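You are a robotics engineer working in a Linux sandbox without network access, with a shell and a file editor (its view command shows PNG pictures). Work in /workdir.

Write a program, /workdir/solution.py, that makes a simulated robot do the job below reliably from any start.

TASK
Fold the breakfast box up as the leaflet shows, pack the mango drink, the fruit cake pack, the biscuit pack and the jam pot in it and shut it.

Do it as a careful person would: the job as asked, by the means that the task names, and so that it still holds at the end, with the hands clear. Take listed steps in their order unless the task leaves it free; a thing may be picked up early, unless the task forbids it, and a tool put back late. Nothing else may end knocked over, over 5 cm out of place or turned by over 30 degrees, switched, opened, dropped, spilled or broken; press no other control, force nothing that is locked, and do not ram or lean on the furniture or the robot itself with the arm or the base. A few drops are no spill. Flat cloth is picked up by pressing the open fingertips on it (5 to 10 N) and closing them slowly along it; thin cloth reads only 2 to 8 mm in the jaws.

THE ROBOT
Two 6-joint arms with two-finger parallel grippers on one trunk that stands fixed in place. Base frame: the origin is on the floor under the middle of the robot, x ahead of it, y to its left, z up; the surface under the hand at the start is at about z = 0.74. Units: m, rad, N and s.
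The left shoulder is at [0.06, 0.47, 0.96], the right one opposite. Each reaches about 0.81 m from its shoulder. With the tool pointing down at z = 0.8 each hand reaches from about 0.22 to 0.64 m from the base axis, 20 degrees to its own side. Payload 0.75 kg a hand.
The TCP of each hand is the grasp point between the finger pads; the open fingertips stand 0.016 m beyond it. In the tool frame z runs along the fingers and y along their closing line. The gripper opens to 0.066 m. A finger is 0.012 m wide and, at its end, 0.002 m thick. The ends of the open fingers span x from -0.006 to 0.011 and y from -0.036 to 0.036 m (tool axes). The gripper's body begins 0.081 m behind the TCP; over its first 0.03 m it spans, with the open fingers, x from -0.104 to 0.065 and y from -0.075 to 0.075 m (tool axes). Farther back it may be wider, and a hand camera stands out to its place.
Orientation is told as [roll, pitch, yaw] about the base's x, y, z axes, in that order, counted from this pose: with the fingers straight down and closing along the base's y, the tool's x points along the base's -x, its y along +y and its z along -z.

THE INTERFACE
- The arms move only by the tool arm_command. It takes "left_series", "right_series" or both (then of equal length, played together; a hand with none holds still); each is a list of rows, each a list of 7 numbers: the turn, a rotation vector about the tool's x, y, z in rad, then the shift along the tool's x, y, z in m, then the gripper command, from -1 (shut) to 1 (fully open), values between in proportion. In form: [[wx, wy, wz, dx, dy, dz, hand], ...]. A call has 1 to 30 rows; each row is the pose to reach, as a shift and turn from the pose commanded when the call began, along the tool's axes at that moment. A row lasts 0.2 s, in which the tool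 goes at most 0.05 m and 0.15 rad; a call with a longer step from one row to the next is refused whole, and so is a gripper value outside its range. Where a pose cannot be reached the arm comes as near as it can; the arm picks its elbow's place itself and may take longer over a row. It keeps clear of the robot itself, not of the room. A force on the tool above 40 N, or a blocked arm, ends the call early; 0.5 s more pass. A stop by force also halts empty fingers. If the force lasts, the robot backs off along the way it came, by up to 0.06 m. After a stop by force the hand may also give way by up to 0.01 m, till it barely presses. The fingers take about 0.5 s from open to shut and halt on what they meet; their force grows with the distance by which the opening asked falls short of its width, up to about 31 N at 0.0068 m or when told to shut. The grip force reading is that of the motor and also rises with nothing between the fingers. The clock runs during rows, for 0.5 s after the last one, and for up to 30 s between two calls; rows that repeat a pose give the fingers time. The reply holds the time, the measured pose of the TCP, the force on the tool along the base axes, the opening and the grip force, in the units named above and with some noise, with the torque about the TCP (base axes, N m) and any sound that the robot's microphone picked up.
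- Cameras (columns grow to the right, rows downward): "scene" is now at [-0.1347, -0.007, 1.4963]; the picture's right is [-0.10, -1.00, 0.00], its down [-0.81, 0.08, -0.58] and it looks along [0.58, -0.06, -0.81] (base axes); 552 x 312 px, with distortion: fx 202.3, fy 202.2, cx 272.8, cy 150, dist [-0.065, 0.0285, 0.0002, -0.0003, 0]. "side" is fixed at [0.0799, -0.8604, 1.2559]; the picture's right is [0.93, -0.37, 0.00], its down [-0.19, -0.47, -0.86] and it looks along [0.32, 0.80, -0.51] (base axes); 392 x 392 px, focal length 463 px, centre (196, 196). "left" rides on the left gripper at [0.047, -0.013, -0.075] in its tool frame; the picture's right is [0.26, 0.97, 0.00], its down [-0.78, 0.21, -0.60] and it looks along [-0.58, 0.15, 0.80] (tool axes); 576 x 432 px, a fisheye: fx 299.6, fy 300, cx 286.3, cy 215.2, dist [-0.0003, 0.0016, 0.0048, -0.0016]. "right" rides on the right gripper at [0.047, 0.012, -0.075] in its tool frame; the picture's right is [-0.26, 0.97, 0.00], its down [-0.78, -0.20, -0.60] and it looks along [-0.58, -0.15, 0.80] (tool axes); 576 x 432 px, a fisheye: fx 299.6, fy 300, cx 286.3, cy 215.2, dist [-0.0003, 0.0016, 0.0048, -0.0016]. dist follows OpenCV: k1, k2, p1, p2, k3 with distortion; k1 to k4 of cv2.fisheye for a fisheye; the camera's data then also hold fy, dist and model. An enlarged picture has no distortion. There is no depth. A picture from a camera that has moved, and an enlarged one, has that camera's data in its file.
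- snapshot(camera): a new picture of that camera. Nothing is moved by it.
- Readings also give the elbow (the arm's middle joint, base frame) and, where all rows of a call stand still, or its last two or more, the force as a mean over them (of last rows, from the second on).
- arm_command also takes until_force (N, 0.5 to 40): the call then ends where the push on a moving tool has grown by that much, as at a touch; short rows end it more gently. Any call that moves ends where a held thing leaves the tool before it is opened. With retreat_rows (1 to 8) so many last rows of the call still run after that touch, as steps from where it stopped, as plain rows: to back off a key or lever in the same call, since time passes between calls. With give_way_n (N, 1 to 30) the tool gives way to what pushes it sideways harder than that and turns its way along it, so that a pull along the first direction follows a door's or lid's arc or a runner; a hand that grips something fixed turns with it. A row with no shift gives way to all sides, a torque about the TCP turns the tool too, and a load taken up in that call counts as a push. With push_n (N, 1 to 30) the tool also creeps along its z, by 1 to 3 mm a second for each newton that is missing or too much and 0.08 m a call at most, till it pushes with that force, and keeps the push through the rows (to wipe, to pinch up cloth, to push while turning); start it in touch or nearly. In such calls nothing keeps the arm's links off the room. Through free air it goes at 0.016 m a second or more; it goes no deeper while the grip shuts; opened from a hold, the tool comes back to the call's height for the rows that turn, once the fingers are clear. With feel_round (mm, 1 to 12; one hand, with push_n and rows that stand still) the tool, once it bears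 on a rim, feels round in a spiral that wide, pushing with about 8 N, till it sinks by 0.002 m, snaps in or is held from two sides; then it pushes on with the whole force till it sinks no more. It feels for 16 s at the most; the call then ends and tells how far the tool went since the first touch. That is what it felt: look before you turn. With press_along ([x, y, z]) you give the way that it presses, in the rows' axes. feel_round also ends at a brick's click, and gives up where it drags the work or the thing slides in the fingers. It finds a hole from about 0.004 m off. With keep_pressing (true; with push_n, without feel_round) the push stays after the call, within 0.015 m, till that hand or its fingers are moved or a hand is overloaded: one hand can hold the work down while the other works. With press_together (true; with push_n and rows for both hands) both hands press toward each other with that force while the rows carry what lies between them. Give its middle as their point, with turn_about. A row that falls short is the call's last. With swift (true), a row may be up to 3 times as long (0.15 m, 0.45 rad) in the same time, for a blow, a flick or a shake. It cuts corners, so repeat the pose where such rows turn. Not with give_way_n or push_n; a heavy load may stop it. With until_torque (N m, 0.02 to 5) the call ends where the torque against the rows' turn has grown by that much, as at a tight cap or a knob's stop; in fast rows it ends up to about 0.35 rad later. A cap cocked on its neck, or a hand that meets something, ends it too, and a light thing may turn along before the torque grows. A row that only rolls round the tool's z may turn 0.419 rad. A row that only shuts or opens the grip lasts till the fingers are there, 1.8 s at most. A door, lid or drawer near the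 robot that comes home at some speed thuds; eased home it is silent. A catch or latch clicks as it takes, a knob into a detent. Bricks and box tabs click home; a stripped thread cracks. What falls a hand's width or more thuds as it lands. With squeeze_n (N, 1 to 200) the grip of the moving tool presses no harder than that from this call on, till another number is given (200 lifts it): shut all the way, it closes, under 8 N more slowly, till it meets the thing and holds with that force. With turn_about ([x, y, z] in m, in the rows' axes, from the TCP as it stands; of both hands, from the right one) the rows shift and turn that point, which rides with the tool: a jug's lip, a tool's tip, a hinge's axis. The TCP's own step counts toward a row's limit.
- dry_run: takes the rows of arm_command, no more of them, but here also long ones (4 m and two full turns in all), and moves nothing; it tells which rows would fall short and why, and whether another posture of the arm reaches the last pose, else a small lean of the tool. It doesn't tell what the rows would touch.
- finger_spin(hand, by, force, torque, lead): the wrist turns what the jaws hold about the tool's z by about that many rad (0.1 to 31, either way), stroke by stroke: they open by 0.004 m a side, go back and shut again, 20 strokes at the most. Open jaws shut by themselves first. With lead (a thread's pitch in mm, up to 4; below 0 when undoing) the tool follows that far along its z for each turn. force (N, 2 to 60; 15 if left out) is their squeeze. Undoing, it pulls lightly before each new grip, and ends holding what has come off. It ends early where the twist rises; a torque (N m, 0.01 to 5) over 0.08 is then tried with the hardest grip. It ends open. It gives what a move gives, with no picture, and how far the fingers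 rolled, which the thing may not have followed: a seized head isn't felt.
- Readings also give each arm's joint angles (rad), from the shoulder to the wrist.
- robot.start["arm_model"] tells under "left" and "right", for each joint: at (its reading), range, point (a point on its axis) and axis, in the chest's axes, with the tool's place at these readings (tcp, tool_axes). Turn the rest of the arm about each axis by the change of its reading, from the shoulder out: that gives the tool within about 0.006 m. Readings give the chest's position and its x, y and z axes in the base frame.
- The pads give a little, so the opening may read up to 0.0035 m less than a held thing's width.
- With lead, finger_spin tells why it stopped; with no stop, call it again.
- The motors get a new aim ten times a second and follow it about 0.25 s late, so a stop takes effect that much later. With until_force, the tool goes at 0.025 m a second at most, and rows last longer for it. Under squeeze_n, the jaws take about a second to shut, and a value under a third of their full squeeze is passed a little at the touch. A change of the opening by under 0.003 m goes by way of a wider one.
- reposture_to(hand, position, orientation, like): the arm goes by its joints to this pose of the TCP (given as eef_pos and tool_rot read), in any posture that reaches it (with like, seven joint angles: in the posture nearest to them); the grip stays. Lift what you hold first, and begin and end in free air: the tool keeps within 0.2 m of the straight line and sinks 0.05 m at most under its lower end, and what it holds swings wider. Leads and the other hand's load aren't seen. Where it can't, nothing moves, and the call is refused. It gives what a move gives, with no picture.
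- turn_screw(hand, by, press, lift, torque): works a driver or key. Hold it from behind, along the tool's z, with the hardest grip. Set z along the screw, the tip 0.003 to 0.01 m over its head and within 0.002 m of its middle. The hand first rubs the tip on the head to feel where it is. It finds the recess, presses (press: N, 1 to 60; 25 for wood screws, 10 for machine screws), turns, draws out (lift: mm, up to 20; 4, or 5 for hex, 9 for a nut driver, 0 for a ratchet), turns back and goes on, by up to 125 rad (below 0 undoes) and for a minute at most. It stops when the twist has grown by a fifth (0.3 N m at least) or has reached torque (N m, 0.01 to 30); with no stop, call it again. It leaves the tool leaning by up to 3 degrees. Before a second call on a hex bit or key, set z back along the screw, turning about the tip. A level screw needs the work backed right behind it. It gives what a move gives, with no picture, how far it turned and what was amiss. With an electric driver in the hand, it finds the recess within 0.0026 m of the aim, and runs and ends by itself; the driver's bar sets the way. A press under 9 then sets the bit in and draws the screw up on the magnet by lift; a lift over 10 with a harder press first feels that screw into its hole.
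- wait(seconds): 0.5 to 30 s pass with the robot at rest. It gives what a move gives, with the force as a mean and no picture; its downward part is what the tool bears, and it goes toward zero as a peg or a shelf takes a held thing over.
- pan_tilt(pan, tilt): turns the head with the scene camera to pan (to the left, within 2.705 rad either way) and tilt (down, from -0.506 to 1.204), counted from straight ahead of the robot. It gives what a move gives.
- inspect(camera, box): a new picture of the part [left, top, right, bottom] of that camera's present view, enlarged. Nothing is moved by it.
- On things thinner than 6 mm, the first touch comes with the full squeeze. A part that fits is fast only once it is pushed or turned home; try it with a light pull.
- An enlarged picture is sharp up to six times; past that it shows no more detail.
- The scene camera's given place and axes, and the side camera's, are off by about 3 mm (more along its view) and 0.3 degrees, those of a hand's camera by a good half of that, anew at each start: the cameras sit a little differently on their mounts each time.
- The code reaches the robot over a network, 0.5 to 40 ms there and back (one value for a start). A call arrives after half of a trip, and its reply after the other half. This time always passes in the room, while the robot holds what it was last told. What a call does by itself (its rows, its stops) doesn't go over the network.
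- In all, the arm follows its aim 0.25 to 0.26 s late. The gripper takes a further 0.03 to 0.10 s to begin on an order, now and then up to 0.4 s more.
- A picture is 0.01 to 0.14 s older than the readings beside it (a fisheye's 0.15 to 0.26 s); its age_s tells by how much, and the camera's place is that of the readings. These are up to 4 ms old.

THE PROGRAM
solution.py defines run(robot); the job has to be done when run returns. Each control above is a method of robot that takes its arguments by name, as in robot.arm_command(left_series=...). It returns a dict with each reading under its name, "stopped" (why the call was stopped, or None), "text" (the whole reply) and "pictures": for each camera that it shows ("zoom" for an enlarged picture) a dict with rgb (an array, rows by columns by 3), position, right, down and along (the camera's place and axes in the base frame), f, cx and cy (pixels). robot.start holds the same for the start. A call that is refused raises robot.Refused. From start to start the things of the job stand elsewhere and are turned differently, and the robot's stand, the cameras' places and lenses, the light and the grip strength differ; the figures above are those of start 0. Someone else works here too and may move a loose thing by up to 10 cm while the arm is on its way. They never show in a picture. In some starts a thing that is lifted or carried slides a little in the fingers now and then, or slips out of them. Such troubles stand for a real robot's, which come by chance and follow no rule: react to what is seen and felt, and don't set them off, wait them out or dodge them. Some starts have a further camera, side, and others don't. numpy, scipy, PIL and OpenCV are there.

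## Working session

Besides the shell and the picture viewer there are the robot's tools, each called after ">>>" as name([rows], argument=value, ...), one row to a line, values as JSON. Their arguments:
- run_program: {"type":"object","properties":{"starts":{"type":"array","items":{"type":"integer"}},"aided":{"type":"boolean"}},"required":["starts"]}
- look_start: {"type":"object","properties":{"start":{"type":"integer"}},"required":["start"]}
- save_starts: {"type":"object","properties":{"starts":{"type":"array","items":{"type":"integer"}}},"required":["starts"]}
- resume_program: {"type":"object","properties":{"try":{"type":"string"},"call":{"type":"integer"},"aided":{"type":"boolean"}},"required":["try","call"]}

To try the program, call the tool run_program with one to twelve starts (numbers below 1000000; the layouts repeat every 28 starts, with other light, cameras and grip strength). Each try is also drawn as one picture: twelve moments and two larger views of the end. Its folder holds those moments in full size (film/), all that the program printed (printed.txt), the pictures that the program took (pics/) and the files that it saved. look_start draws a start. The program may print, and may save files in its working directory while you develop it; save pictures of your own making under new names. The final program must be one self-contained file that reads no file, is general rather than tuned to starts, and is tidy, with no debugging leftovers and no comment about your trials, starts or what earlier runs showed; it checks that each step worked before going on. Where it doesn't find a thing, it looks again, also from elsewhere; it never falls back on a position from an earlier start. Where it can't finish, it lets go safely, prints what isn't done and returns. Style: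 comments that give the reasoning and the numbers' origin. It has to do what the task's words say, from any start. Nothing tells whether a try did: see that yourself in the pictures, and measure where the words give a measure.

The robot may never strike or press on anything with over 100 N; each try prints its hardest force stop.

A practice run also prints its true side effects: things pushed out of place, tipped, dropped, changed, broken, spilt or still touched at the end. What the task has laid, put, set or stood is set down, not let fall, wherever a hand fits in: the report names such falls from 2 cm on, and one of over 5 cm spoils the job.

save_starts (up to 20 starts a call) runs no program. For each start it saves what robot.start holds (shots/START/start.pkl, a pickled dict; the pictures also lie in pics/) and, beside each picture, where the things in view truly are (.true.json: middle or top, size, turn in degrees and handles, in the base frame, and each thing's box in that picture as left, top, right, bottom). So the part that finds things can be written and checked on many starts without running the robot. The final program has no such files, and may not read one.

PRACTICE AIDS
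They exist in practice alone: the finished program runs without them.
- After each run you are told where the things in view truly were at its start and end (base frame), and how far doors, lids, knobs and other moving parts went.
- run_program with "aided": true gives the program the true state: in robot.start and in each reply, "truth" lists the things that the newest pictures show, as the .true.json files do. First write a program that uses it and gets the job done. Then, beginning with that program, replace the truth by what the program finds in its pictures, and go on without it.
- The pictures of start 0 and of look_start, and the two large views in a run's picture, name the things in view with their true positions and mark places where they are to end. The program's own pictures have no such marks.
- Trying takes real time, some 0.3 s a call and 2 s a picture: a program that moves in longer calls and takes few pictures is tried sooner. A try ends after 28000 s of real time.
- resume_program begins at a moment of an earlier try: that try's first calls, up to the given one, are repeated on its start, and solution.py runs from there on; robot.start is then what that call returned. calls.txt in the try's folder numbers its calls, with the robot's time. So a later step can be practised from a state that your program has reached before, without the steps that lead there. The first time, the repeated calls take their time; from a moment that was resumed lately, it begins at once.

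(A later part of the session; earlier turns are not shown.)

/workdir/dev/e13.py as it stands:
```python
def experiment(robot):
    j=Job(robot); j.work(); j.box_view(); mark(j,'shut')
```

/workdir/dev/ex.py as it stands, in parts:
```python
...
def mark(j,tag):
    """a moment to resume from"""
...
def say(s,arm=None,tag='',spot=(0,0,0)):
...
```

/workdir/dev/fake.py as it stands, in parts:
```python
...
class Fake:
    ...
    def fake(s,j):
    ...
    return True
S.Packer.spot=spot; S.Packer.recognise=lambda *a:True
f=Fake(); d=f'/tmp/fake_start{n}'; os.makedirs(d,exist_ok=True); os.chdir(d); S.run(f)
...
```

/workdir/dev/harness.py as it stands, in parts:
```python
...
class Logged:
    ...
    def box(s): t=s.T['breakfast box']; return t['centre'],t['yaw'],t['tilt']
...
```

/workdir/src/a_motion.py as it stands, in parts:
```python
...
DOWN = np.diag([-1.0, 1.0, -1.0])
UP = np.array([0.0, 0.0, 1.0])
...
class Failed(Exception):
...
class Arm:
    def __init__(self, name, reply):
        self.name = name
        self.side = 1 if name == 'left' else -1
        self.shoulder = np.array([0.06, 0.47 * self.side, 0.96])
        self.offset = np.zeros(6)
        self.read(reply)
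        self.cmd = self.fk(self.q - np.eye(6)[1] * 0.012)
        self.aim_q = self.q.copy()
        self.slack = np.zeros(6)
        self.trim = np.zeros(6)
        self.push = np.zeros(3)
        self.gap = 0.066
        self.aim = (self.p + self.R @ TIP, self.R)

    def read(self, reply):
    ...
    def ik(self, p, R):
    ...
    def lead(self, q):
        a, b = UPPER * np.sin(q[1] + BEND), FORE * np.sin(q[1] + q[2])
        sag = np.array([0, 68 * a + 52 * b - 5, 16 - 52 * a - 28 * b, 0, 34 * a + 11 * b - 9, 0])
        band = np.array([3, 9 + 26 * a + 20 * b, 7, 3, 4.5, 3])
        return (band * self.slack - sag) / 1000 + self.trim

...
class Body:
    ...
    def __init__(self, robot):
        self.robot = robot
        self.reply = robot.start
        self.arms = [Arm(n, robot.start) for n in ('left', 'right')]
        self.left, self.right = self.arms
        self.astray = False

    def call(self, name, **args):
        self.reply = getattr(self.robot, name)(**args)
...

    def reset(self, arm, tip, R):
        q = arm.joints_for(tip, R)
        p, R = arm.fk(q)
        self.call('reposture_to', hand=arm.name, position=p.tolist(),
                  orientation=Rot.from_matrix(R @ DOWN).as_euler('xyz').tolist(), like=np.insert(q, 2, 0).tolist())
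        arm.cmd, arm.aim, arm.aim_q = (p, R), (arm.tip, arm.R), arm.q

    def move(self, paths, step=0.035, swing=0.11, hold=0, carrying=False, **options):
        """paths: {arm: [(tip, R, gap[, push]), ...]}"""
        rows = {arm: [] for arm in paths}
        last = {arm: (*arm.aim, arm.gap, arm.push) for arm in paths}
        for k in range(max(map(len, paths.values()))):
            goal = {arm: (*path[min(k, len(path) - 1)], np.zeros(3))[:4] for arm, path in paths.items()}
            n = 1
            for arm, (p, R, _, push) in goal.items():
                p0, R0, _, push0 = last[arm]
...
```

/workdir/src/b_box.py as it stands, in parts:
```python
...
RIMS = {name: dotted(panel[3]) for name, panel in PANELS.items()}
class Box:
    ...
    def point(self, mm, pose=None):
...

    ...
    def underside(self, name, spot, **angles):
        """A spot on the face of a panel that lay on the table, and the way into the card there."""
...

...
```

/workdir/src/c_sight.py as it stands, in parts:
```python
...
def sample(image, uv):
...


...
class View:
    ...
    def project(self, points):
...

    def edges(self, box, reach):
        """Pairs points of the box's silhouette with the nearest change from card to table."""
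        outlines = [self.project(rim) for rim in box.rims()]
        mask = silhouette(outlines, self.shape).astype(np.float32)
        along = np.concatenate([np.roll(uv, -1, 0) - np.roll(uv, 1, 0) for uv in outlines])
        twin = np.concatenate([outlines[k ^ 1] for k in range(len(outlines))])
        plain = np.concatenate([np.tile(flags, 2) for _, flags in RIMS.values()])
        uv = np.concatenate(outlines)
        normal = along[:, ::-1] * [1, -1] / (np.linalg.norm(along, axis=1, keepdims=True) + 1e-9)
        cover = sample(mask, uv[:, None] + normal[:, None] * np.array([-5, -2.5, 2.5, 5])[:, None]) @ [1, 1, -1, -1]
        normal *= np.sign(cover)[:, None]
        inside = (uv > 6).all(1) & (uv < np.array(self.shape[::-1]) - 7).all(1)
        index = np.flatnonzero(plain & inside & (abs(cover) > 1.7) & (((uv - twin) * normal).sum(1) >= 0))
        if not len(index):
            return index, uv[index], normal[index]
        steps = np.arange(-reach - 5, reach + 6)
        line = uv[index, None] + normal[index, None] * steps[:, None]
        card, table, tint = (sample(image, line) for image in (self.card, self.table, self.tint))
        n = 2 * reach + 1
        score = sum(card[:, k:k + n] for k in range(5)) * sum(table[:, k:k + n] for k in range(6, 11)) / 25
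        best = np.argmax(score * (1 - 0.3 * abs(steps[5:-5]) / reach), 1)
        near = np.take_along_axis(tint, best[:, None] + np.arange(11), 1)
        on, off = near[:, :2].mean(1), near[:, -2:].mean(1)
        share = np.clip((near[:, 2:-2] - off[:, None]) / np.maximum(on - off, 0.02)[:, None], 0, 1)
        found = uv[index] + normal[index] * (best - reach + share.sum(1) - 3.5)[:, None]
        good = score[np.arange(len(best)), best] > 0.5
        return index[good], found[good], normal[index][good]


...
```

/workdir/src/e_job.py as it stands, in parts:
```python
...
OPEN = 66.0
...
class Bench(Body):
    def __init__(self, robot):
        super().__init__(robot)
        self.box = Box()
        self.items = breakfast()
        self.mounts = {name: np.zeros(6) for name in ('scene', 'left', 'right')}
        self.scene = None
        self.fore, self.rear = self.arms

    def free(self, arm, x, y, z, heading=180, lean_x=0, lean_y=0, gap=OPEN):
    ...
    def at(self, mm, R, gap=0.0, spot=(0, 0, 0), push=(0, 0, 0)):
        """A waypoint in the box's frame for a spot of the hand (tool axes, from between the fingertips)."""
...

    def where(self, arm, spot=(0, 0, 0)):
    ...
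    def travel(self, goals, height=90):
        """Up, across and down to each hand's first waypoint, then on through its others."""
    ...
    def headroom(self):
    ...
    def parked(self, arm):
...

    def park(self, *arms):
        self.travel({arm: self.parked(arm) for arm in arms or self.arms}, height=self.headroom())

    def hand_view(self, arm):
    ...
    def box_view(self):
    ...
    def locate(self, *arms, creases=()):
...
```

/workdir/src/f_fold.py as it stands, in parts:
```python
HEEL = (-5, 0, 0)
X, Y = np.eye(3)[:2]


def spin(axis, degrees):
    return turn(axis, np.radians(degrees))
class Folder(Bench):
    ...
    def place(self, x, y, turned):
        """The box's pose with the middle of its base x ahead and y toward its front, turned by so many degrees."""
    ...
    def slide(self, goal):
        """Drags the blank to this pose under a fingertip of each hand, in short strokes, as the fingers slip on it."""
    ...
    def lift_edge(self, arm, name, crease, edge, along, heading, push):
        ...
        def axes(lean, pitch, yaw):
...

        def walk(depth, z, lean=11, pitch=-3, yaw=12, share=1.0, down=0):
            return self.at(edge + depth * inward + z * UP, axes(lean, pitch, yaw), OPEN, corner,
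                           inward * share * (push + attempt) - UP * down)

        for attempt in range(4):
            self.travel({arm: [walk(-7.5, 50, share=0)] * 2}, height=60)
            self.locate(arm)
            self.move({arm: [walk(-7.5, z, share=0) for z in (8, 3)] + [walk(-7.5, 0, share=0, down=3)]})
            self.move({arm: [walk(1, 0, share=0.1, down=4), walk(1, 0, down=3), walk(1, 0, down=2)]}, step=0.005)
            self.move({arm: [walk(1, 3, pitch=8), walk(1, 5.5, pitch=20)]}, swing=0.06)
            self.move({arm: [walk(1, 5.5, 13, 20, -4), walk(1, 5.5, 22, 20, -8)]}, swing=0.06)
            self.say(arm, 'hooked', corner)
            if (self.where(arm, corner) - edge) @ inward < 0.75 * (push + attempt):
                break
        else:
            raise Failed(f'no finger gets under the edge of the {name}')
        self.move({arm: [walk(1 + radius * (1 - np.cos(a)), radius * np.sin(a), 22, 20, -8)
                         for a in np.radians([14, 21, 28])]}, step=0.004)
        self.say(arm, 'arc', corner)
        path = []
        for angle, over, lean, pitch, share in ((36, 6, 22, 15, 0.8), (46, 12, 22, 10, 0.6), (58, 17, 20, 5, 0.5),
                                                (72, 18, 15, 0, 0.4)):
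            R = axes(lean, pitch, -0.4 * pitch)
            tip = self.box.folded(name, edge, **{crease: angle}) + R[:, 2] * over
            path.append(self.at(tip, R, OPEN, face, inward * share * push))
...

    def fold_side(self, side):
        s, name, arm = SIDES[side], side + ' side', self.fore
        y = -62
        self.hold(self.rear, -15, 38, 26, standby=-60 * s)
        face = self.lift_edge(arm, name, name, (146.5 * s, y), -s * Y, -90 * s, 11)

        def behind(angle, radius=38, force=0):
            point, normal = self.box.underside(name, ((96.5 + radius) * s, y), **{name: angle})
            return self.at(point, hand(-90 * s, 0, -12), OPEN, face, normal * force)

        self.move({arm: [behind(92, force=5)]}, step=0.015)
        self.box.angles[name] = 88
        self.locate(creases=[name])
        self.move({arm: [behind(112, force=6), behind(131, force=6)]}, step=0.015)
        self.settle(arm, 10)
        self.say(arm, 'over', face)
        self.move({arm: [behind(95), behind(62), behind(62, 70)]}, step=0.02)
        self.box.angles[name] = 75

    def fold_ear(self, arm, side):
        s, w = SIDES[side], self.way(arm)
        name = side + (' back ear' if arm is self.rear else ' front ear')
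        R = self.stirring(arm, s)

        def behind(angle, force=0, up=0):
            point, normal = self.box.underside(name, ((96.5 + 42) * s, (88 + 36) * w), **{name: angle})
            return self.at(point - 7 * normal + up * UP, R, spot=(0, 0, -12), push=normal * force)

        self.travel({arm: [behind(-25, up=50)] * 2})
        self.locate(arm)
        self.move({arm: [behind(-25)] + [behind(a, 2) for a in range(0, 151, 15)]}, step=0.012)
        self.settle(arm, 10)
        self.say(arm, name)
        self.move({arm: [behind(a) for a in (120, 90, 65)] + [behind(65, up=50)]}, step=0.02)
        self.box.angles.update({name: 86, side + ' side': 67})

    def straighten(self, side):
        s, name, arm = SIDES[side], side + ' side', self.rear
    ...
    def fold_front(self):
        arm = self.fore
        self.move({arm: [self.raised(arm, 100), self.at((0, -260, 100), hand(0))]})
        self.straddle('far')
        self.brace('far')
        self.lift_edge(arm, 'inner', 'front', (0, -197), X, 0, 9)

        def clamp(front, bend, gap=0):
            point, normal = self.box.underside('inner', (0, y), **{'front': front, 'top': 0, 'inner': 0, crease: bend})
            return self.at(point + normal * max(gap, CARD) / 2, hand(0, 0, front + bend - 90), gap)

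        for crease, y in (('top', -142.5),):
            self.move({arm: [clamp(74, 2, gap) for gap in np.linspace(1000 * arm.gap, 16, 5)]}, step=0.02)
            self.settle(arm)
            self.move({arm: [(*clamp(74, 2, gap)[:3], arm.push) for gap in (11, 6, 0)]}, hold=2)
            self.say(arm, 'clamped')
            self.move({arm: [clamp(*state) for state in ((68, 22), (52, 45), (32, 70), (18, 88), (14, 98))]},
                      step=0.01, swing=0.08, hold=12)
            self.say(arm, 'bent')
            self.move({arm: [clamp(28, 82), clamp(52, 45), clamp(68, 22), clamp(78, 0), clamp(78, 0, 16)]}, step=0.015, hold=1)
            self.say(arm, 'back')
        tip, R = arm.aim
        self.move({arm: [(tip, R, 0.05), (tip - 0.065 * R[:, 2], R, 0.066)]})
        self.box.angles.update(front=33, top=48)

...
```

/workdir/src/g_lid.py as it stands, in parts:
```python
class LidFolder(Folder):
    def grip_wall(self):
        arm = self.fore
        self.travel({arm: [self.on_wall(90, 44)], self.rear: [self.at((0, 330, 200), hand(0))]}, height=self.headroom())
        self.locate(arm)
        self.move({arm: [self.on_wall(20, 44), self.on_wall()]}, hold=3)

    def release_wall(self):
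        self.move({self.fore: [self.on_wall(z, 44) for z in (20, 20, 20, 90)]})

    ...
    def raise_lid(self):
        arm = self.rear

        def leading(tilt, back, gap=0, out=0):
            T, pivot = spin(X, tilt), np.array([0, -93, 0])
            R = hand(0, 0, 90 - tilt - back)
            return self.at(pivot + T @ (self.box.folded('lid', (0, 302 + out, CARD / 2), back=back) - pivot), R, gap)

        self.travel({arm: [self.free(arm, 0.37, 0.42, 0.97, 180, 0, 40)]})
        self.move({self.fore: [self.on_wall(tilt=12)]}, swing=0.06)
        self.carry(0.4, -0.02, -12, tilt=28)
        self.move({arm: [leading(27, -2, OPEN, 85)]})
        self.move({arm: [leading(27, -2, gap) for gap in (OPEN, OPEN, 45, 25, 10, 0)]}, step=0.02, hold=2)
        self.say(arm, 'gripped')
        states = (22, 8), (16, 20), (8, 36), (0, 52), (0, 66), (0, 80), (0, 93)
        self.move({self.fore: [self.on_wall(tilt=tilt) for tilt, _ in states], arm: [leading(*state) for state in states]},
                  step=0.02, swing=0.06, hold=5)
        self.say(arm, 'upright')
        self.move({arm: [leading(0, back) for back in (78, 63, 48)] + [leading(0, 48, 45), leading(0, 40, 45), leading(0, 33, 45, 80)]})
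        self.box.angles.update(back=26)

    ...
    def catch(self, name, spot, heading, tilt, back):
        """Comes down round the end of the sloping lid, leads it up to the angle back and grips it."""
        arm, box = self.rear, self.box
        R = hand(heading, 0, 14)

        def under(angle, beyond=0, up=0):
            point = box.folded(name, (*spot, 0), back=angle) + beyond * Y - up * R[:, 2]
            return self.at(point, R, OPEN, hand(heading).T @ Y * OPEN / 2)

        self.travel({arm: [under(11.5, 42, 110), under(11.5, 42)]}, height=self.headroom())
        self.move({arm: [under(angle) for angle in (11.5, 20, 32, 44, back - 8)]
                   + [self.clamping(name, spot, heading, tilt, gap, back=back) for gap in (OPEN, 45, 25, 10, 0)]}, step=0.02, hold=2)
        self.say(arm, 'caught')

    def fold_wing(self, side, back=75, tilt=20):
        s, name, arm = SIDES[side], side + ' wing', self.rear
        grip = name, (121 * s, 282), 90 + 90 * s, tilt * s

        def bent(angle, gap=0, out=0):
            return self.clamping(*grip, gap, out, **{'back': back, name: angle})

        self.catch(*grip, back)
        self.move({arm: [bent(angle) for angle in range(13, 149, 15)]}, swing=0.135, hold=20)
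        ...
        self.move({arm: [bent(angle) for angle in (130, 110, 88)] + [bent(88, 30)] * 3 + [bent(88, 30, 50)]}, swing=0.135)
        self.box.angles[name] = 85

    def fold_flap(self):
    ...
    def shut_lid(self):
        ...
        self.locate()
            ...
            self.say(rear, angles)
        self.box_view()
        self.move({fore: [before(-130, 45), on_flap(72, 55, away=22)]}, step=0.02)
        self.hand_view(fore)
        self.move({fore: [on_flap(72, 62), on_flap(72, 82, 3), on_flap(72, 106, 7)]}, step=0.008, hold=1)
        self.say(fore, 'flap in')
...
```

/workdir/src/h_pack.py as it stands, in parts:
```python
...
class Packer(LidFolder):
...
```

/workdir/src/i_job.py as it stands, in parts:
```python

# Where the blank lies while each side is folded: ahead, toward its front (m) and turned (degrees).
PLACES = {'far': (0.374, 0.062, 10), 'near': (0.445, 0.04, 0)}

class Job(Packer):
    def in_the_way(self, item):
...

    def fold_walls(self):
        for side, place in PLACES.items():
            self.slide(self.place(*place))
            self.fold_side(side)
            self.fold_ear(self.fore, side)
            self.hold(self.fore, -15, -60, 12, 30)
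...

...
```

```bash
cd /workdir && python3 - <<'EOF'
p='/workdir/src/f_fold.py'; s=open(p).read()
a=s.index("        def walk(depth"); b=s.index("        self.move({arm: [walk(1 + radius")
s=s[:a]+'''        def walk(depth, z, lean=11, pitch=-3, yaw=12, share=1.0, down=0):
            return self.at(edge + depth * inward + (floor + z) * UP, axes(lean, pitch, yaw), OPEN, corner,
                           inward * share * push - UP * down)

        floor, lift = 0, (4.5, 3, 6)[self.tries % 3]
        self.travel({arm: [walk(-7.5, 50, share=0)] * 2}, height=self.headroom())
        self.locate(arm)
        self.move({arm: [walk(-7.5, z, share=0) for z in (8, 3)] + [walk(-7.5, 0, share=0, down=3)]})
        self.move({arm: [walk(1, 0, share=0.1, down=4), walk(1, 0, down=3), walk(1, 0, down=2)]}, step=0.005)
        self.say(arm, 'felt', corner)
        floor = np.clip(self.where(arm, corner)[2], -3, 1.5)
        self.move({arm: [walk(1, 0.55 * lift, pitch=8), walk(1, lift, pitch=20)]}, swing=0.06)
        self.move({arm: [walk(1, lift, 13, 20, -4), walk(1, lift, 22, 20, -8)]}, swing=0.06)
        self.say(arm, 'hooked', corner)
'''+s[b:]
s=s.replace("-s * Y, -90 * s, 11)","-s * Y, -90 * s, 10)")
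s=s.replace("""        self.say(arm, 'over', face)
""","""        self.say(arm, 'over', face)
        if self.box_view().covered(self.box, name) > 0.25:
            raise Failed(f'the {name} still lies flat')
""")
s=s.replace("""        self.box.angles.update({name: 86, side + ' side': 67})
""","""        self.box.angles.update({name: 86, side + ' side': 67})
        self.peek(name)
""")
s=s.replace("""        for crease, y in (('top', -142.5),):
""","@@")
a=s.index("@@"); b=s.index("        tip, R = arm.aim\n        self.move({arm: [(tip, R, 0.05)")
s=s[:a]+''.join(l[4:]+'\n' for l in s[a+2:b].splitlines())+s[b:]
s=s.replace("self.box.underside('inner', (0, y), **{'front': front, 'top': 0, 'inner': 0, crease: bend})","self.box.underside('inner', (0, -142.5), front=front, top=bend, inner=0)")
s=s.replace("""        self.say(arm, 'clamped')
""","""        self.expect_card(arm, 'front')
""")
s=s.replace("""    def fold_side(self""","""    def expect_card(self, arm, name):
        self.say(arm, 'has ' + name)
        if arm.opening < 0.001:
            raise Failed(f'the {name} is not between the fingers')

    def fold_side(self""")
s=s.replace("""        y = -62
""","""        y, (ahead, aside, turned) = -62, PLACES[side]
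        self.slide(self.place(ahead - 0.014 * (self.tries % 2), aside, turned))
""")
s=s.replace("""X, Y = np.eye(3)[:2]
""","""X, Y = np.eye(3)[:2]
# Where the blank lies while each side is folded: ahead, toward its front (m) and turned (degrees).
PLACES = {'far': (0.374, 0.062, 10), 'near': (0.445, 0.04, 0)}
""")
open(p,'w').write(s)

p='/workdir/src/g_lid.py'; s=open(p).read()
s=s.replace("self.say(arm, 'gripped')","self.expect_card(arm, 'lid')").replace("self.say(arm, 'caught')","self.expect_card(arm, name)")
s=s.replace("        self.box.angles[name] = 85\n","        self.box.angles.update({name: 85, 'back': 26})\n        self.peek(name)\n")
s=s.replace("        self.box_view()\n","        self.peek('closing')\n").replace("        self.hand_view(fore)\n","        self.peek('flapview', fore)\n")
a=s.index("    def grip_wall"); b=s.index("    def release_wall")
s=s[:a]+s[b:]
open(p,'w').write(s)

p='/workdir/src/c_sight.py'; s=open(p).read()
s=s.replace('''    def edges(self''','''    def covered(self, box, name):
        """The share of card in what shows of the place where this panel lay flat."""
        points = RIMS[name][0]
        uv = self.project(box.point(np.c_[0.6 * points + 0.4 * points.mean(0), np.zeros(len(points))]))
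        return float(sample(self.card, uv).mean())

    def edges(self''')
open(p,'w').write(s)

p='/workdir/src/a_motion.py'; s=open(p).read()
a=s.index("    def reset(self"); b=s.index("    def move(self")
s=s[:a]+'''    def reset(self):
        """Rows count from the robot's last command, which it does not tell; a move by the joints fixes it exactly."""
        for arm in self.arms:
            p, R = arm.cmd
            self.call('reposture_to', hand=arm.name, position=p.tolist(), like=np.insert(arm.ik(p, R), 2, 0).tolist(),
                      orientation=Rot.from_matrix(R @ DOWN).as_euler('xyz').tolist())
        self.astray = False

'''+s[b:]
s=s.replace("        self.astray = False\n\n    def call","        self.astray = True\n\n    def call")
s=s.replace("        self.trim = np.zeros(6)\n","").replace(" + self.trim","")
open(p,'w').write(s)

p='/workdir/src/e_job.py'; s=open(p).read()
s=s.replace('''    def park(self, *arms):
        self.travel({arm: self.parked(arm) for arm in arms or self.arms}, height=self.headroom())
''','''    def park(self):
        self.travel({arm: self.parked(arm) for arm in self.arms}, height=self.headroom())
        if self.astray:
            self.reset()
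''')
s=s.replace("        self.scene = None\n","        self.scene = None\n        self.tries = 0\n")
open(p,'w').write(s)

p='/workdir/src/i_job.py'; s=open(p).read()
a=s.index("# Where the blank lies"); b=s.index("class Job")
s=s[:a]+s[b:]
s=s.replace('''        for side, place in PLACES.items():
            self.slide(self.place(*place))
            self.fold_side(side)
''','''        for side in PLACES:
            self.attempt(self.fold_side, side)
''')
s=s.replace('''    def fold_walls(self):''','''    def let_go(self):
        """Stops pushing, opens the fingers a little, draws them out along themselves and parks the hands."""
        paths = {}
        for arm in self.arms:
            tip, R, gap = arm.tip, arm.aim[1], min(arm.opening + 0.02, OPEN / 1000)
            paths[arm] = [(tip, R, arm.gap), (tip, R, gap), (tip, R, gap), (tip - 0.04 * R[:, 2], R, gap)]
        self.move(paths, step=0.015, squeeze_n=200)
        self.park()

    def attempt(self, step, *args, limit=5):
        for self.tries in range(limit):
            try:
                return step(*args)
            except Failed as failure:
                if self.tries == limit - 1:
                    raise
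                print(f'Trying again: {failure}.')
                self.let_go()
                self.locate()

    def fold_walls(self):''')
open(p,'w').write(s)
p='/workdir/dev/ex.py'; s=open(p).read()
s+='''def peek(s,tag,*arms):
    s.box_view(); [s.hand_view(a) for a in arms]; mark(s,'peek_'+tag.replace(' ','_'))
Bench.peek=peek
'''
open(p,'w').write(s)
p='/workdir/dev/fake.py'; s=open(p).read()
s=s.replace("S.Packer.spot=spot;","S.View.covered=lambda *a:0; S.Folder.expect_card=lambda *a:None; S.Packer.spot=spot;")
open(p,'w').write(s)
EOF
./mk.sh dev/e13.py; for n in 2 3; do CL=6 python3 dev/fake.py $n; done
```

```text
2 | sim time | 522.6 | lines | 311
    send:218<convey:1203<make_room:1266 leaflet -2 rbracket
    send:218<roll_front:926<fold_walls:1305 hands -5 rrail/lcam
    send:218<roll_front:928<fold_walls:1305 hands -2 rrail/lcam
3 | sim time | 553.4 | lines | 326
    send:218<travel:611<take:1167 plate -5 rf2-
    send:218<take:1177<convey:1185 plate -7 rf3-
    send:218<take:1179<convey:1185 plate -4 rrail
    send:218<roll_front:926<fold_walls:1305 hands -5 lrail/rcam
    send:218<roll_front:928<fold_walls:1305 hands -2 lrail/rcam
    send:218<convey:1203<pack:1230 plate 4 rrail
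```

>>> run_program(starts=[2,4,6,12,21,22], aided=true)

```text
start 2: the program ran to its end; ended at 665 s after 361 calls; force stops 0; side effects: hk box lid is still touched; picture: runs/052_start2/film.png
truly, at the start (base frame, m): breakfast box middle [0.413, 0.019, 0.741], turned -1.0 degrees; mango drink middle [0.386, 0.488, 0.756], turned 24.0 degrees; breakfast box inside top [0.413, 0.021, 0.743], turned -1.0 degrees; fruit cake pack middle [0.501, 0.425, 0.756], turned 179.0 degrees; biscuit pack middle [0.343, -0.496, 0.753], turned -93.0 degrees; jam pot middle [0.547, -0.24, 0.757], turned 94.0 degrees; breakfast box left front ear middle [0.289, -0.096, 0.741], turned to -0.0 degrees (shut 90.0, open 0.0); breakfast box wall top middle [0.411, -0.127, 0.741], turned to -0.0 degrees (shut 90.0, open 0.0); breakfast box inner wall middle [0.41, -0.155, 0.741], turned to -0.0 degrees (shut 90.0, open 0.0); breakfast box front wall middle [0.411, -0.098, 0.741], turned to -0.0 degrees (shut 90.0, open 0.0); breakfast box left back ear middle [0.293, 0.138, 0.741], turned to 0.0 degrees (shut 90.0, open 0.0); breakfast box left side middle [0.291, 0.021, 0.741], turned to -0.0 degrees (shut 90.0, open 0.0); breakfast box back wall middle [0.415, 0.137, 0.741], turned to -0.0 degrees (shut 90.0, open 0.0); breakfast box left lid wing middle [0.305, 0.254, 0.741], turned to 0.0 degrees (shut 90.0, open 0.0); breakfast box lid middle [0.417, 0.249, 0.741], turned to 0.0 degrees (shut 90.0, open 0.0); breakfast box right front ear middle [0.533, -0.1, 0.741], turned to -0.0 degrees (shut 90.0, open 0.0)
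truly, at the end (base frame, m): breakfast box middle [0.369, -0.062, 0.741], turned 90.0 degrees; mango drink middle [0.405, -0.057, 0.776], turned 116.0 degrees; breakfast box inside top [0.368, -0.062, 0.743], turned 90.0 degrees; fruit cake pack middle [0.325, -0.024, 0.773], turned -90.0 degrees; biscuit pack middle [0.338, -0.076, 0.756], turned -180.0 degrees; jam pot middle [0.431, -0.018, 0.76], turned -60.0 degrees; breakfast box left side middle [0.369, -0.16, 0.767], turned to 88.7 degrees (shut 90.0, open 0.0); breakfast box left lid wing middle [0.186, -0.158, 0.851], turned to 81.7 degrees (shut 90.0, open 0.0); breakfast box left back ear middle [0.281, -0.131, 0.768], turned to 88.9 degrees (shut 90.0, open 0.0); breakfast box left front ear middle [0.458, -0.13, 0.768], turned to 89.6 degrees (shut 90.0, open 0.0); breakfast box wall top middle [0.458, -0.062, 0.793], turned to 80.0 degrees (shut 90.0, open 0.0); breakfast box inner wall middle [0.454, -0.062, 0.769], turned to 99.1 degrees (shut 90.0, open 0.0); breakfast box front wall middle [0.461, -0.062, 0.767], turned to 89.5 degrees (shut 90.0, open 0.0); breakfast box back wall middle [0.259, -0.063, 0.758], turned to 41.4 degrees (shut 90.0, open 0.0); breakfast box lid middle [0.176, -0.063, 0.834], turned to 1.0 degrees (shut 90.0, open 0.0)
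truly, parts that move: breakfast box left front ear turns from 90 (shut) to 0 (open) degrees: -0 at the start, -1.3 to 150.9 on the way, 89.6 at the end; breakfast box wall top turns from 90 (shut) to 0 (open) degrees: -0 at the start, -0.1 to 98 on the way, 80 at the end; breakfast box inner wall turns from 90 (shut) to 0 (open) degrees: -0 at the start, -3.3 to 112.5 on the way, 99.1 at the end; breakfast box front wall turns from 90 (shut) to 0 (open) degrees: -0 at the start, -0.1 to 90.6 on the way, 89.5 at the end; breakfast box left back ear turns from 90 (shut) to 0 (open) degrees: 0 at the start, -1.3 to 160.5 on the way, 88.9 at the end; breakfast box left side turns from 90 (shut) to 0 (open) degrees: -0 at the start, -0 to 135 on the way, 88.7 at the end; breakfast box back wall turns from 90 (shut) to 0 (open) degrees: -0 at the start, -2.2 to 43.8 on the way, 41.4 at the end; breakfast box left lid wing turns from 90 (shut) to 0 (open) degrees: 0 at the start, -0.4 to 142.1 on the way, 81.7 at the end

start 4: the program ran to its end; ended at 576 s after 331 calls; force stops 0; side effects: none; picture: runs/052_start4/film.png
truly, at the start (base frame, m): breakfast box middle [0.383, 0.002, 0.741], turned -178.0 degrees; mango drink middle [0.31, 0.485, 0.756], turned 27.0 degrees; breakfast box inside top [0.383, 0.0, 0.743], turned -178.0 degrees; fruit cake pack middle [0.453, 0.283, 0.756], turned 178.0 degrees; biscuit pack middle [0.321, -0.413, 0.753], turned 177.0 degrees; jam pot middle [0.415, -0.443, 0.757], turned 177.0 degrees; breakfast box inner wall middle [0.377, 0.176, 0.741], turned to -0.0 degrees (shut 90.0, open 0.0); breakfast box wall top middle [0.378, 0.148, 0.741], turned to -0.0 degrees (shut 90.0, open 0.0);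 breakfast box front wall middle [0.379, 0.119, 0.741], turned to -0.0 degrees (shut 90.0, open 0.0); breakfast box right front ear middle [0.257, 0.115, 0.741], turned to -0.0 degrees (shut 90.0, open 0.0); breakfast box left front ear middle [0.501, 0.123, 0.741], turned to -0.0 degrees (shut 90.0, open 0.0); breakfast box lid middle [0.391, -0.227, 0.741], turned to 0.0 degrees (shut 90.0, open 0.0); breakfast box left lid wing middle [0.503, -0.227, 0.741], turned to 0.0 degrees (shut 90.0, open 0.0); breakfast box back wall middle [0.387, -0.115, 0.741], turned to -0.0 degrees (shut 90.0, open 0.0); breakfast box lid flap middle [0.395, -0.335, 0.741], turned to 0.0 degrees (shut 90.0, open 0.0); breakfast box right lid wing middle [0.279, -0.234, 0.741], turned to 0.0 degrees (shut 90.0, open 0.0)
truly, at the end (base frame, m): breakfast box middle [0.399, 0.013, 0.741], turned -180.0 degrees; mango drink middle [0.439, 0.034, 0.759], turned 90.0 degrees; fruit cake pack middle [0.358, 0.035, 0.759], turned 87.0 degrees; biscuit pack middle [0.36, -0.04, 0.756], turned 178.0 degrees; jam pot middle [0.439, -0.046, 0.76], turned -12.0 degrees; breakfast box wall top middle [0.398, 0.102, 0.793], turned to 79.2 degrees (shut 90.0, open 0.0); breakfast box front wall middle [0.398, 0.105, 0.767], turned to 89.6 degrees (shut 90.0, open 0.0); breakfast box right front ear middle [0.331, 0.102, 0.767], turned to 89.6 degrees (shut 90.0, open 0.0); breakfast box inner wall middle [0.398, 0.098, 0.769], turned to 99.9 degrees (shut 90.0, open 0.0); breakfast box lid flap middle [0.398, 0.095, 0.767], turned to 89.0 degrees (shut 90.0, open 0.0); breakfast box left front ear middle [0.466, 0.102, 0.767], turned to 89.6 degrees (shut 90.0, open 0.0); breakfast box back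 wall middle [0.399, -0.078, 0.767], turned to 90.3 degrees (shut 90.0, open 0.0); breakfast box right back ear middle [0.331, -0.075, 0.767], turned to 89.8 degrees (shut 90.0, open 0.0); breakfast box left back ear middle [0.467, -0.075, 0.767], turned to 90.1 degrees (shut 90.0, open 0.0)
truly, parts that move: breakfast box inner wall turns from 90 (shut) to 0 (open) degrees: -0 at the start, -2.2 to 112.5 on the way, 99.9 at the end; breakfast box wall top turns from 90 (shut) to 0 (open) degrees: -0 at the start, -0.6 to 98.3 on the way, 79.2 at the end; breakfast box front wall turns from 90 (shut) to 0 (open) degrees: -0 at the start, -0.2 to 90.7 on the way, 89.6 at the end; breakfast box right front ear turns from 90 (shut) to 0 (open) degrees: -0 at the start, -1.4 to 153.4 on the way, 89.6 at the end; breakfast box left front ear turns from 90 (shut) to 0 (open) degrees: -0 at the start, -0.7 to 144.8 on the way, 89.6 at the end; breakfast box lid turns from 90 (shut) to 0 (open) degrees: 0 at the start, -2.8 to 91.3 on the way, 91.3 at the end; breakfast box left lid wing turns from 90 (shut) to 0 (open) degrees: 0 at the start, 0 to 145.1 on the way, 83.6 at the end; breakfast box back wall turns from 90 (shut) to 0 (open) degrees: -0 at the start, -2.2 to 90.5 on the way, 90.3 at the end

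start 6: the program ran to its end; ended at 662 s after 376 calls; force stops 0; side effects: none; picture: runs/052_start6/film.png
truly, at the start (base frame, m): breakfast box middle [0.406, -0.122, 0.741], turned -11.0 degrees; mango drink middle [0.368, 0.458, 0.756], turned 133.0 degrees; breakfast box inside top [0.406, -0.121, 0.743], turned -11.0 degrees; fruit cake pack middle [0.505, 0.325, 0.756], turned -128.0 degrees; biscuit pack middle [0.3, -0.43, 0.753], turned -105.0 degrees; jam pot middle [0.389, -0.409, 0.757], turned -98.0 degrees; breakfast box left back ear middle [0.309, 0.016, 0.741], turned to 0.0 degrees (shut 90.0, open 0.0); breakfast box front wall middle [0.383, -0.237, 0.741], turned to -0.0 degrees (shut 90.0, open 0.0); breakfast box left lid wing middle [0.342, 0.128, 0.741], turned to 0.0 degrees (shut 90.0, open 0.0); breakfast box wall top middle [0.377, -0.266, 0.741], turned to -0.0 degrees (shut 90.0, open 0.0); breakfast box back wall middle [0.429, -0.008, 0.741], turned to -0.0 degrees (shut 90.0, open 0.0); breakfast box inner wall middle [0.371, -0.294, 0.741], turned to -0.0 degrees (shut 90.0, open 0.0); breakfast box lid middle [0.451, 0.102, 0.741], turned to 0.0 degrees (shut 90.0, open 0.0); breakfast box left front ear middle [0.263, -0.214, 0.741], turned to -0.0 degrees (shut 90.0, open 0.0); breakfast box left side middle [0.286, -0.098, 0.741], turned to 0.0 degrees (shut 90.0, open 0.0); breakfast box right front ear middle [0.502, -0.262, 0.741], turned to -0.0 degrees (shut 90.0, open 0.0)
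truly, at the end (base frame, m): breakfast box middle [0.382, -0.072, 0.741], turned 11.0 degrees; mango drink middle [0.368, 0.458, 0.756], turned 133.0 degrees; breakfast box inside top [0.381, -0.07, 0.743], turned 11.0 degrees; fruit cake pack middle [0.51, 0.438, 0.756], turned 1.0 degrees; biscuit pack middle [0.344, -0.114, 0.756], turned -172.0 degrees; jam pot middle [0.431, -0.108, 0.76], turned 146.0 degrees; breakfast box lid flap middle [0.322, 0.23, 0.837], turned to 58.8 degrees (shut 90.0, open 0.0); breakfast box left lid wing middle [0.247, 0.124, 0.808], turned to 82.1 degrees (shut 90.0, open 0.0); breakfast box lid middle [0.339, 0.145, 0.788], turned to -1.9 degrees (shut 90.0, open 0.0); breakfast box left front ear middle [0.332, -0.171, 0.768], turned to 89.6 degrees (shut 90.0, open 0.0); breakfast box left side middle [0.286, -0.09, 0.767], turned to 88.8 degrees (shut 90.0, open 0.0); breakfast box wall top middle [0.399, -0.158, 0.793], turned to 81.3 degrees (shut 90.0, open 0.0); breakfast box right lid wing middle [0.432, 0.16, 0.808], turned to 83.3 degrees (shut 90.0, open 0.0); breakfast box inner wall middle [0.398, -0.155, 0.768], turned to 97.9 degrees (shut 90.0, open 0.0); breakfast box front wall middle [0.399, -0.162, 0.767], turned to 89.5 degrees (shut 90.0, open 0.0); breakfast box left back ear middle [0.297, 0.002, 0.768], turned to 89.1 degrees (shut 90.0, open 0.0)
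truly, parts that move: breakfast box left back ear turns from 90 (shut) to 0 (open) degrees: 0 at the start, -1.5 to 158.2 on the way, 89.1 at the end; breakfast box front wall turns from 90 (shut) to 0 (open) degrees: -0 at the start, -0 to 90.6 on the way, 89.5 at the end; breakfast box left lid wing turns from 90 (shut) to 0 (open) degrees: 0 at the start, -0.1 to 142.8 on the way, 82.1 at the end; breakfast box wall top turns from 90 (shut) to 0 (open) degrees: -0 at the start, -0.2 to 97.7 on the way, 81.3 at the end; breakfast box back wall turns from 90 (shut) to 0 (open) degrees: -0 at the start, -7.6 to 24.8 on the way, 21.1 at the end; breakfast box inner wall turns from 90 (shut) to 0 (open) degrees: -0 at the start, -1.7 to 111.1 on the way, 97.9 at the end; breakfast box lid turns from 90 (shut) to 0 (open) degrees: 0 at the start, -2.8 to 13.5 on the way, -1.9 at the end; breakfast box left front ear turns from 90 (shut) to 0 (open) degrees: -0 at the start, -1.5 to 153.5 on the way, 89.6 at the end

start 12: the program ran to its end; ended at 649 s after 368 calls; force stops 1, the hardest at 40 N; side effects: hk box front is still touched; hk box lid is still touched; picture: runs/052_start12/film.png
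truly, at the start (base frame, m): breakfast box middle [0.417, 0.165, 0.741], turned 158.0 degrees; mango drink middle [0.322, 0.39, 0.756], turned -163.0 degrees; breakfast box inside top [0.416, 0.164, 0.743], turned 158.0 degrees; fruit cake pack middle [0.591, 0.371, 0.756], turned 124.0 degrees; biscuit pack middle [0.305, -0.286, 0.753], turned 43.0 degrees; jam pot middle [0.395, -0.323, 0.757], turned -144.0 degrees; breakfast box lid middle [0.332, -0.048, 0.741], turned to 0.0 degrees (shut 90.0, open 0.0); breakfast box left lid wing middle [0.435, -0.092, 0.741], turned to 0.0 degrees (shut 90.0, open 0.0); breakfast box back wall middle [0.373, 0.056, 0.741], turned to -0.0 degrees (shut 90.0, open 0.0); breakfast box lid flap middle [0.292, -0.147, 0.741], turned to 0.0 degrees (shut 90.0, open 0.0); breakfast box right lid wing middle [0.227, -0.009, 0.741], turned to 0.0 degrees (shut 90.0, open 0.0); breakfast box left back ear middle [0.487, 0.012, 0.741], turned to 0.0 degrees (shut 90.0, open 0.0); breakfast box right back ear middle [0.26, 0.102, 0.741], turned to 0.0 degrees (shut 90.0, open 0.0); breakfast box right side middle [0.303, 0.211, 0.741], turned to 0.0 degrees (shut 90.0, open 0.0); breakfast box right front ear middle [0.347, 0.32, 0.741], turned to -0.0 degrees (shut 90.0, open 0.0); breakfast box front wall middle [0.46, 0.274, 0.741], turned to -0.0 degrees (shut 90.0, open 0.0)
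truly, at the end (base frame, m): breakfast box middle [0.406, 0.03, 0.741], turned -178.0 degrees; mango drink middle [0.446, 0.056, 0.759], turned -89.0 degrees; breakfast box inside top [0.406, 0.028, 0.743], turned -178.0 degrees; fruit cake pack middle [0.364, 0.053, 0.759], turned -89.0 degrees; biscuit pack middle [0.37, -0.021, 0.756], turned 2.0 degrees; jam pot middle [0.448, -0.021, 0.76], turned -6.0 degrees; breakfast box front wall middle [0.403, 0.121, 0.767], turned to 90.2 degrees (shut 90.0, open 0.0); breakfast box inner wall middle [0.403, 0.114, 0.769], turned to 99.1 degrees (shut 90.0, open 0.0); breakfast box wall top middle [0.403, 0.118, 0.793], turned to 79.9 degrees (shut 90.0, open 0.0); breakfast box back wall middle [0.409, -0.061, 0.767], turned to 91.0 degrees (shut 90.0, open 0.0); breakfast box left front ear middle [0.47, 0.12, 0.768], turned to 89.7 degrees (shut 90.0, open 0.0); breakfast box lid middle [0.407, -0.004, 0.858], turned to 40.1 degrees (shut 90.0, open 0.0); breakfast box right front ear middle [0.335, 0.115, 0.768], turned to 90.5 degrees (shut 90.0, open 0.0); breakfast box right back ear middle [0.339, -0.054, 0.768], turned to 104.7 degrees (shut 90.0, open 0.0); breakfast box left back ear middle [0.478, -0.05, 0.768], turned to 103.1 degrees (shut 90.0, open 0.0); breakfast box right lid wing middle [0.312, 0.01, 0.847], turned to 83.1 degrees (shut 90.0, open 0.0)
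truly, parts that move: breakfast box lid turns from 90 (shut) to 0 (open) degrees: 0 at the start, -2.9 to 40.4 on the way, 40.1 at the end; breakfast box left lid wing turns from 90 (shut) to 0 (open) degrees: 0 at the start, 0 to 144.8 on the way, 83.6 at the end; breakfast box back wall turns from 90 (shut) to 0 (open) degrees: -0 at the start, -2.2 to 91 on the way, 91 at the end; breakfast box lid flap turns from 90 (shut) to 0 (open) degrees: 0 at the start, -15 to 109.6 on the way, 59.3 at the end; breakfast box right lid wing turns from 90 (shut) to 0 (open) degrees: 0 at the start, -1 to 144.5 on the way, 83.1 at the end; breakfast box left back ear turns from 90 (shut) to 0 (open) degrees: 0 at the start, -0.5 to 158 on the way, 103.1 at the end; breakfast box right back ear turns from 90 (shut) to 0 (open) degrees: 0 at the start, -1.7 to 158.4 on the way, 104.7 at the end; breakfast box right side turns from 90 (shut) to 0 (open) degrees: 0 at the start, 0 to 135.2 on the way, 88.7 at the end

start 21: the program ran to its end; ended at 42 s after 35 calls; force stops 0; side effects: none; picture: runs/052_start21/film.png
truly, at the start (base frame, m): breakfast box middle [0.359, 0.076, 0.741], turned 156.0 degrees; mango drink middle [0.538, 0.295, 0.756], turned -150.0 degrees; breakfast box inside top [0.358, 0.075, 0.743], turned 156.0 degrees; fruit cake pack middle [0.257, 0.447, 0.756], turned -75.0 degrees; biscuit pack middle [0.248, -0.396, 0.753], turned 84.0 degrees; jam pot middle [0.44, -0.406, 0.757], turned 129.0 degrees; breakfast box left lid wing middle [0.367, -0.182, 0.741], turned to 0.0 degrees (shut 90.0, open 0.0); breakfast box lid middle [0.266, -0.133, 0.741], turned to 0.0 degrees (shut 90.0, open 0.0); breakfast box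 back wall middle [0.311, -0.031, 0.741], turned to -0.0 degrees (shut 90.0, open 0.0); breakfast box left back ear middle [0.423, -0.08, 0.741], turned to 0.0 degrees (shut 90.0, open 0.0); breakfast box right front ear middle [0.295, 0.233, 0.741], turned to -0.0 degrees (shut 90.0, open 0.0); breakfast box right side middle [0.247, 0.126, 0.741], turned to 0.0 degrees (shut 90.0, open 0.0); breakfast box lid flap middle [0.223, -0.232, 0.741], turned to 0.0 degrees (shut 90.0, open 0.0); breakfast box front wall middle [0.406, 0.184, 0.741], turned to -0.0 degrees (shut 90.0, open 0.0); breakfast box wall top middle [0.418, 0.21, 0.741], turned to -0.0 degrees (shut 90.0, open 0.0); breakfast box right lid wing middle [0.162, -0.091, 0.741], turned to 0.0 degrees (shut 90.0, open 0.0)
truly, at the end (base frame, m): breakfast box middle [0.359, 0.076, 0.741], turned 156.0 degrees; mango drink middle [0.538, 0.295, 0.756], turned -150.0 degrees; breakfast box inside top [0.358, 0.075, 0.743], turned 156.0 degrees; fruit cake pack middle [0.257, 0.447, 0.756], turned -75.0 degrees; biscuit pack middle [0.248, -0.396, 0.753], turned 84.0 degrees; jam pot middle [0.44, -0.406, 0.757], turned 129.0 degrees; breakfast box lid flap middle [0.223, -0.232, 0.741], turned to 0.0 degrees (shut 90.0, open 0.0); breakfast box left lid wing middle [0.367, -0.182, 0.741], turned to 0.0 degrees (shut 90.0, open 0.0); breakfast box lid middle [0.266, -0.133, 0.741], turned to 0.0 degrees (shut 90.0, open 0.0); breakfast box right front ear middle [0.295, 0.233, 0.741], turned to -0.0 degrees (shut 90.0, open 0.0); breakfast box inner wall middle [0.429, 0.236, 0.741], turned to -0.0 degrees (shut 90.0, open 0.0); breakfast box right lid wing middle [0.162, -0.091, 0.741], turned to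 0.0 degrees (shut 90.0, open 0.0); breakfast box wall top middle [0.418, 0.21, 0.741], turned to -0.0 degrees (shut 90.0, open 0.0); breakfast box front wall middle [0.406, 0.184, 0.741], turned to -0.0 degrees (shut 90.0, open 0.0); breakfast box left back ear middle [0.423, -0.08, 0.741], turned to 0.0 degrees (shut 90.0, open 0.0); breakfast box back wall middle [0.311, -0.031, 0.741], turned to -0.0 degrees (shut 90.0, open 0.0)
truly, parts that move: breakfast box left lid wing turns from 90 (shut) to 0 (open) degrees: 0 at the start, 0 to 0 on the way, 0 at the end; breakfast box lid turns from 90 (shut) to 0 (open) degrees: 0 at the start, 0 to 0 on the way, 0 at the end; breakfast box back wall turns from 90 (shut) to 0 (open) degrees: -0 at the start, -0 to -0 on the way, -0 at the end; breakfast box left back ear turns from 90 (shut) to 0 (open) degrees: 0 at the start, 0 to 0 on the way, 0 at the end; breakfast box right front ear turns from 90 (shut) to 0 (open) degrees: -0 at the start, -0 to -0 on the way, -0 at the end; breakfast box right side turns from 90 (shut) to 0 (open) degrees: 0 at the start, 0 to 0 on the way, 0 at the end; breakfast box lid flap turns from 90 (shut) to 0 (open) degrees: 0 at the start, 0 to 0 on the way, 0 at the end; breakfast box front wall turns from 90 (shut) to 0 (open) degrees: -0 at the start, -0 to -0 on the way, -0 at the end

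start 22: the program ran to its end; ended at 635 s after 354 calls; force stops 0; side effects: none; picture: runs/052_start22/film.png
truly, at the start (base frame, m): breakfast box middle [0.475, 0.011, 0.741], turned -165.0 degrees; mango drink middle [0.427, 0.418, 0.756], turned 159.0 degrees; breakfast box inside top [0.475, 0.009, 0.743], turned -165.0 degrees; fruit cake pack middle [0.603, 0.287, 0.756], turned -10.0 degrees; biscuit pack middle [0.396, -0.352, 0.753], turned 174.0 degrees; jam pot middle [0.537, -0.379, 0.757], turned -176.0 degrees; breakfast box right back ear middle [0.386, -0.133, 0.741], turned to 0.0 degrees (shut 90.0, open 0.0); breakfast box right side middle [0.356, -0.02, 0.741], turned to 0.0 degrees (shut 90.0, open 0.0); breakfast box right lid wing middle [0.424, -0.242, 0.741], turned to 0.0 degrees (shut 90.0, open 0.0); breakfast box back wall middle [0.504, -0.103, 0.741], turned to -0.0 degrees (shut 90.0, open 0.0); breakfast box right front ear middle [0.327, 0.094, 0.741], turned to -0.0 degrees (shut 90.0, open 0.0); breakfast box lid middle [0.532, -0.211, 0.741], turned to 0.0 degrees (shut 90.0, open 0.0); breakfast box wall top middle [0.438, 0.152, 0.741], turned to -0.0 degrees (shut 90.0, open 0.0); breakfast box front wall middle [0.445, 0.124, 0.741], turned to -0.0 degrees (shut 90.0, open 0.0); breakfast box inner wall middle [0.431, 0.18, 0.741], turned to 0.0 degrees (shut 90.0, open 0.0); breakfast box left back ear middle [0.622, -0.072, 0.741], turned to 0.0 degrees (shut 90.0, open 0.0)
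truly, at the end (base frame, m): breakfast box middle [0.399, 0.023, 0.741], turned -179.0 degrees; mango drink middle [0.437, 0.047, 0.759], turned -90.0 degrees; breakfast box inside top [0.399, 0.022, 0.743], turned -179.0 degrees; fruit cake pack middle [0.358, 0.044, 0.759], turned -91.0 degrees; biscuit pack middle [0.36, -0.03, 0.756], turned -179.0 degrees; jam pot middle [0.439, -0.036, 0.76], turned 103.0 degrees; breakfast box wall top middle [0.398, 0.112, 0.793], turned to 78.8 degrees (shut 90.0, open 0.0); breakfast box front wall middle [0.398, 0.115, 0.767], turned to 89.6 degrees (shut 90.0, open 0.0); breakfast box right front ear middle [0.331, 0.111, 0.767], turned to 89.6 degrees (shut 90.0, open 0.0); breakfast box inner wall middle [0.398, 0.108, 0.769], turned to 100.3 degrees (shut 90.0, open 0.0); breakfast box lid flap middle [0.398, 0.105, 0.767], turned to 88.3 degrees (shut 90.0, open 0.0); breakfast box left front ear middle [0.466, 0.113, 0.767], turned to 89.6 degrees (shut 90.0, open 0.0); breakfast box back wall middle [0.4, -0.068, 0.767], turned to 89.7 degrees (shut 90.0, open 0.0); breakfast box right back ear middle [0.332, -0.066, 0.767], turned to 89.6 degrees (shut 90.0, open 0.0); breakfast box left back ear middle [0.468, -0.064, 0.767], turned to 89.8 degrees (shut 90.0, open 0.0)
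truly, parts that move: breakfast box right back ear turns from 90 (shut) to 0 (open) degrees: 0 at the start, -1.1 to 159.6 on the way, 89.6 at the end; breakfast box right side turns from 90 (shut) to 0 (open) degrees: 0 at the start, 0 to 134.8 on the way, 88.6 at the end; breakfast box right lid wing turns from 90 (shut) to 0 (open) degrees: 0 at the start, -0.8 to 142.7 on the way, 82.2 at the end; breakfast box back wall turns from 90 (shut) to 0 (open) degrees: -0 at the start, -2.2 to 90.5 on the way, 89.7 at the end; breakfast box right front ear turns from 90 (shut) to 0 (open) degrees: -0 at the start, -1.1 to 151 on the way, 89.6 at the end; breakfast box lid turns from 90 (shut) to 0 (open) degrees: 0 at the start, -3 to 91.9 on the way, 91.9 at the end; breakfast box wall top turns from 90 (shut) to 0 (open) degrees: -0 at the start, -0.2 to 97.4 on the way, 78.8 at the end; breakfast box front wall turns from 90 (shut) to 0 (open) degrees: -0 at the start, -0.1 to 90.6 on the way, 89.6 at the end
```

```bash
cd /workdir; for d in runs/052*; do echo "== $d"; sed 's/  */ /g' $d/dev.txt | grep -E "Trying|!!|Error|slip|MARK shut" | cut -c1-220; done
```

```text
== runs/052_start12
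 !! 224 row 4 (left hand): the held thing left the tool 
 !! 230 {'heard': 'click, click'}
 !! 368 row 4 (right hand): the force on the tool passed its limit at 40 N (the readings are from after the stop) 
experiment:1415 work:1332 shut_lid:1053 move:195 Error Failed('stopped in row 4 (right hand): the force on the tool passed its limit at 40 N (the readings are from after the stop)')
== runs/052_start2
Trying again: the near side still lies flat.
 !! 213 row 4 (right hand): the held thing left the tool 
 !! 215 row 3 (right hand): the held thing left the tool 
 !! 223 {'heard': 'click, click'}
MARK shut 361 665.4 front=89.5 top=80.0 inner=99.1 back=41.4 lid=1.0 flap=58.6? sideR=89.8? sideL=88.7 earBR=86.2? earBL=88.9 earFR=89.6? earFL=89.6 wingR=83.1? wingL=81.7 err[ 2.7 0.8 -90.2]
== runs/052_start21
 !! 35 {'right hand out of reach, approached as far as the arm can': "row 5 (row 5: the arm would meet the robot's body; short by 0.005 m and 0.0 rad)"}
experiment:1415 work:1326 make_room:1266 convey:1185 take:1177 move:195 Error Failed('right hand out of reach, approached as far as the arm can')
== runs/052_start22
 !! 200 row 4 (left hand): the held thing left the tool 
 !! 208 {'heard': 'click, click'}
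MARK shut 354 634.6 front=89.6 top=78.8 inner=100.3 back=89.7 lid=91.9? flap=88.3 sideR=88.6? sideL=88.7? earBR=89.6 earBL=89.8 earFR=89.6 earFL=89.6 wingR=82.2? wingL=83.6? err[-5. -7.6 -1.2]
== runs/052_start4
 !! 174 row 4 (left hand): the held thing left the tool 
 !! 177 row 4 (left hand): the held thing left the tool 
 !! 185 {'heard': 'click, click'}
MARK shut 331 576.2 front=89.6 top=79.2 inner=99.9 back=90.3 lid=91.3? flap=89.0 sideR=88.7? sideL=89.8? earBR=89.8 earBL=90.1 earFR=89.6 earFL=89.6 wingR=87.7? wingL=83.6? err[-1.9 -2.1 -3. ]
== runs/052_start6
 !! 176 row 4 (right hand): the held thing left the tool 
 !! 186 {'heard': 'click, click'}
 !! 257 row 8 (right hand): the held thing left the tool 
 slip stopped in row 8 (right hand): the held thing left the tool
experiment:1415 work:1330 pack:1234 Error Failed('the biscuit pack does not get into the box')
```

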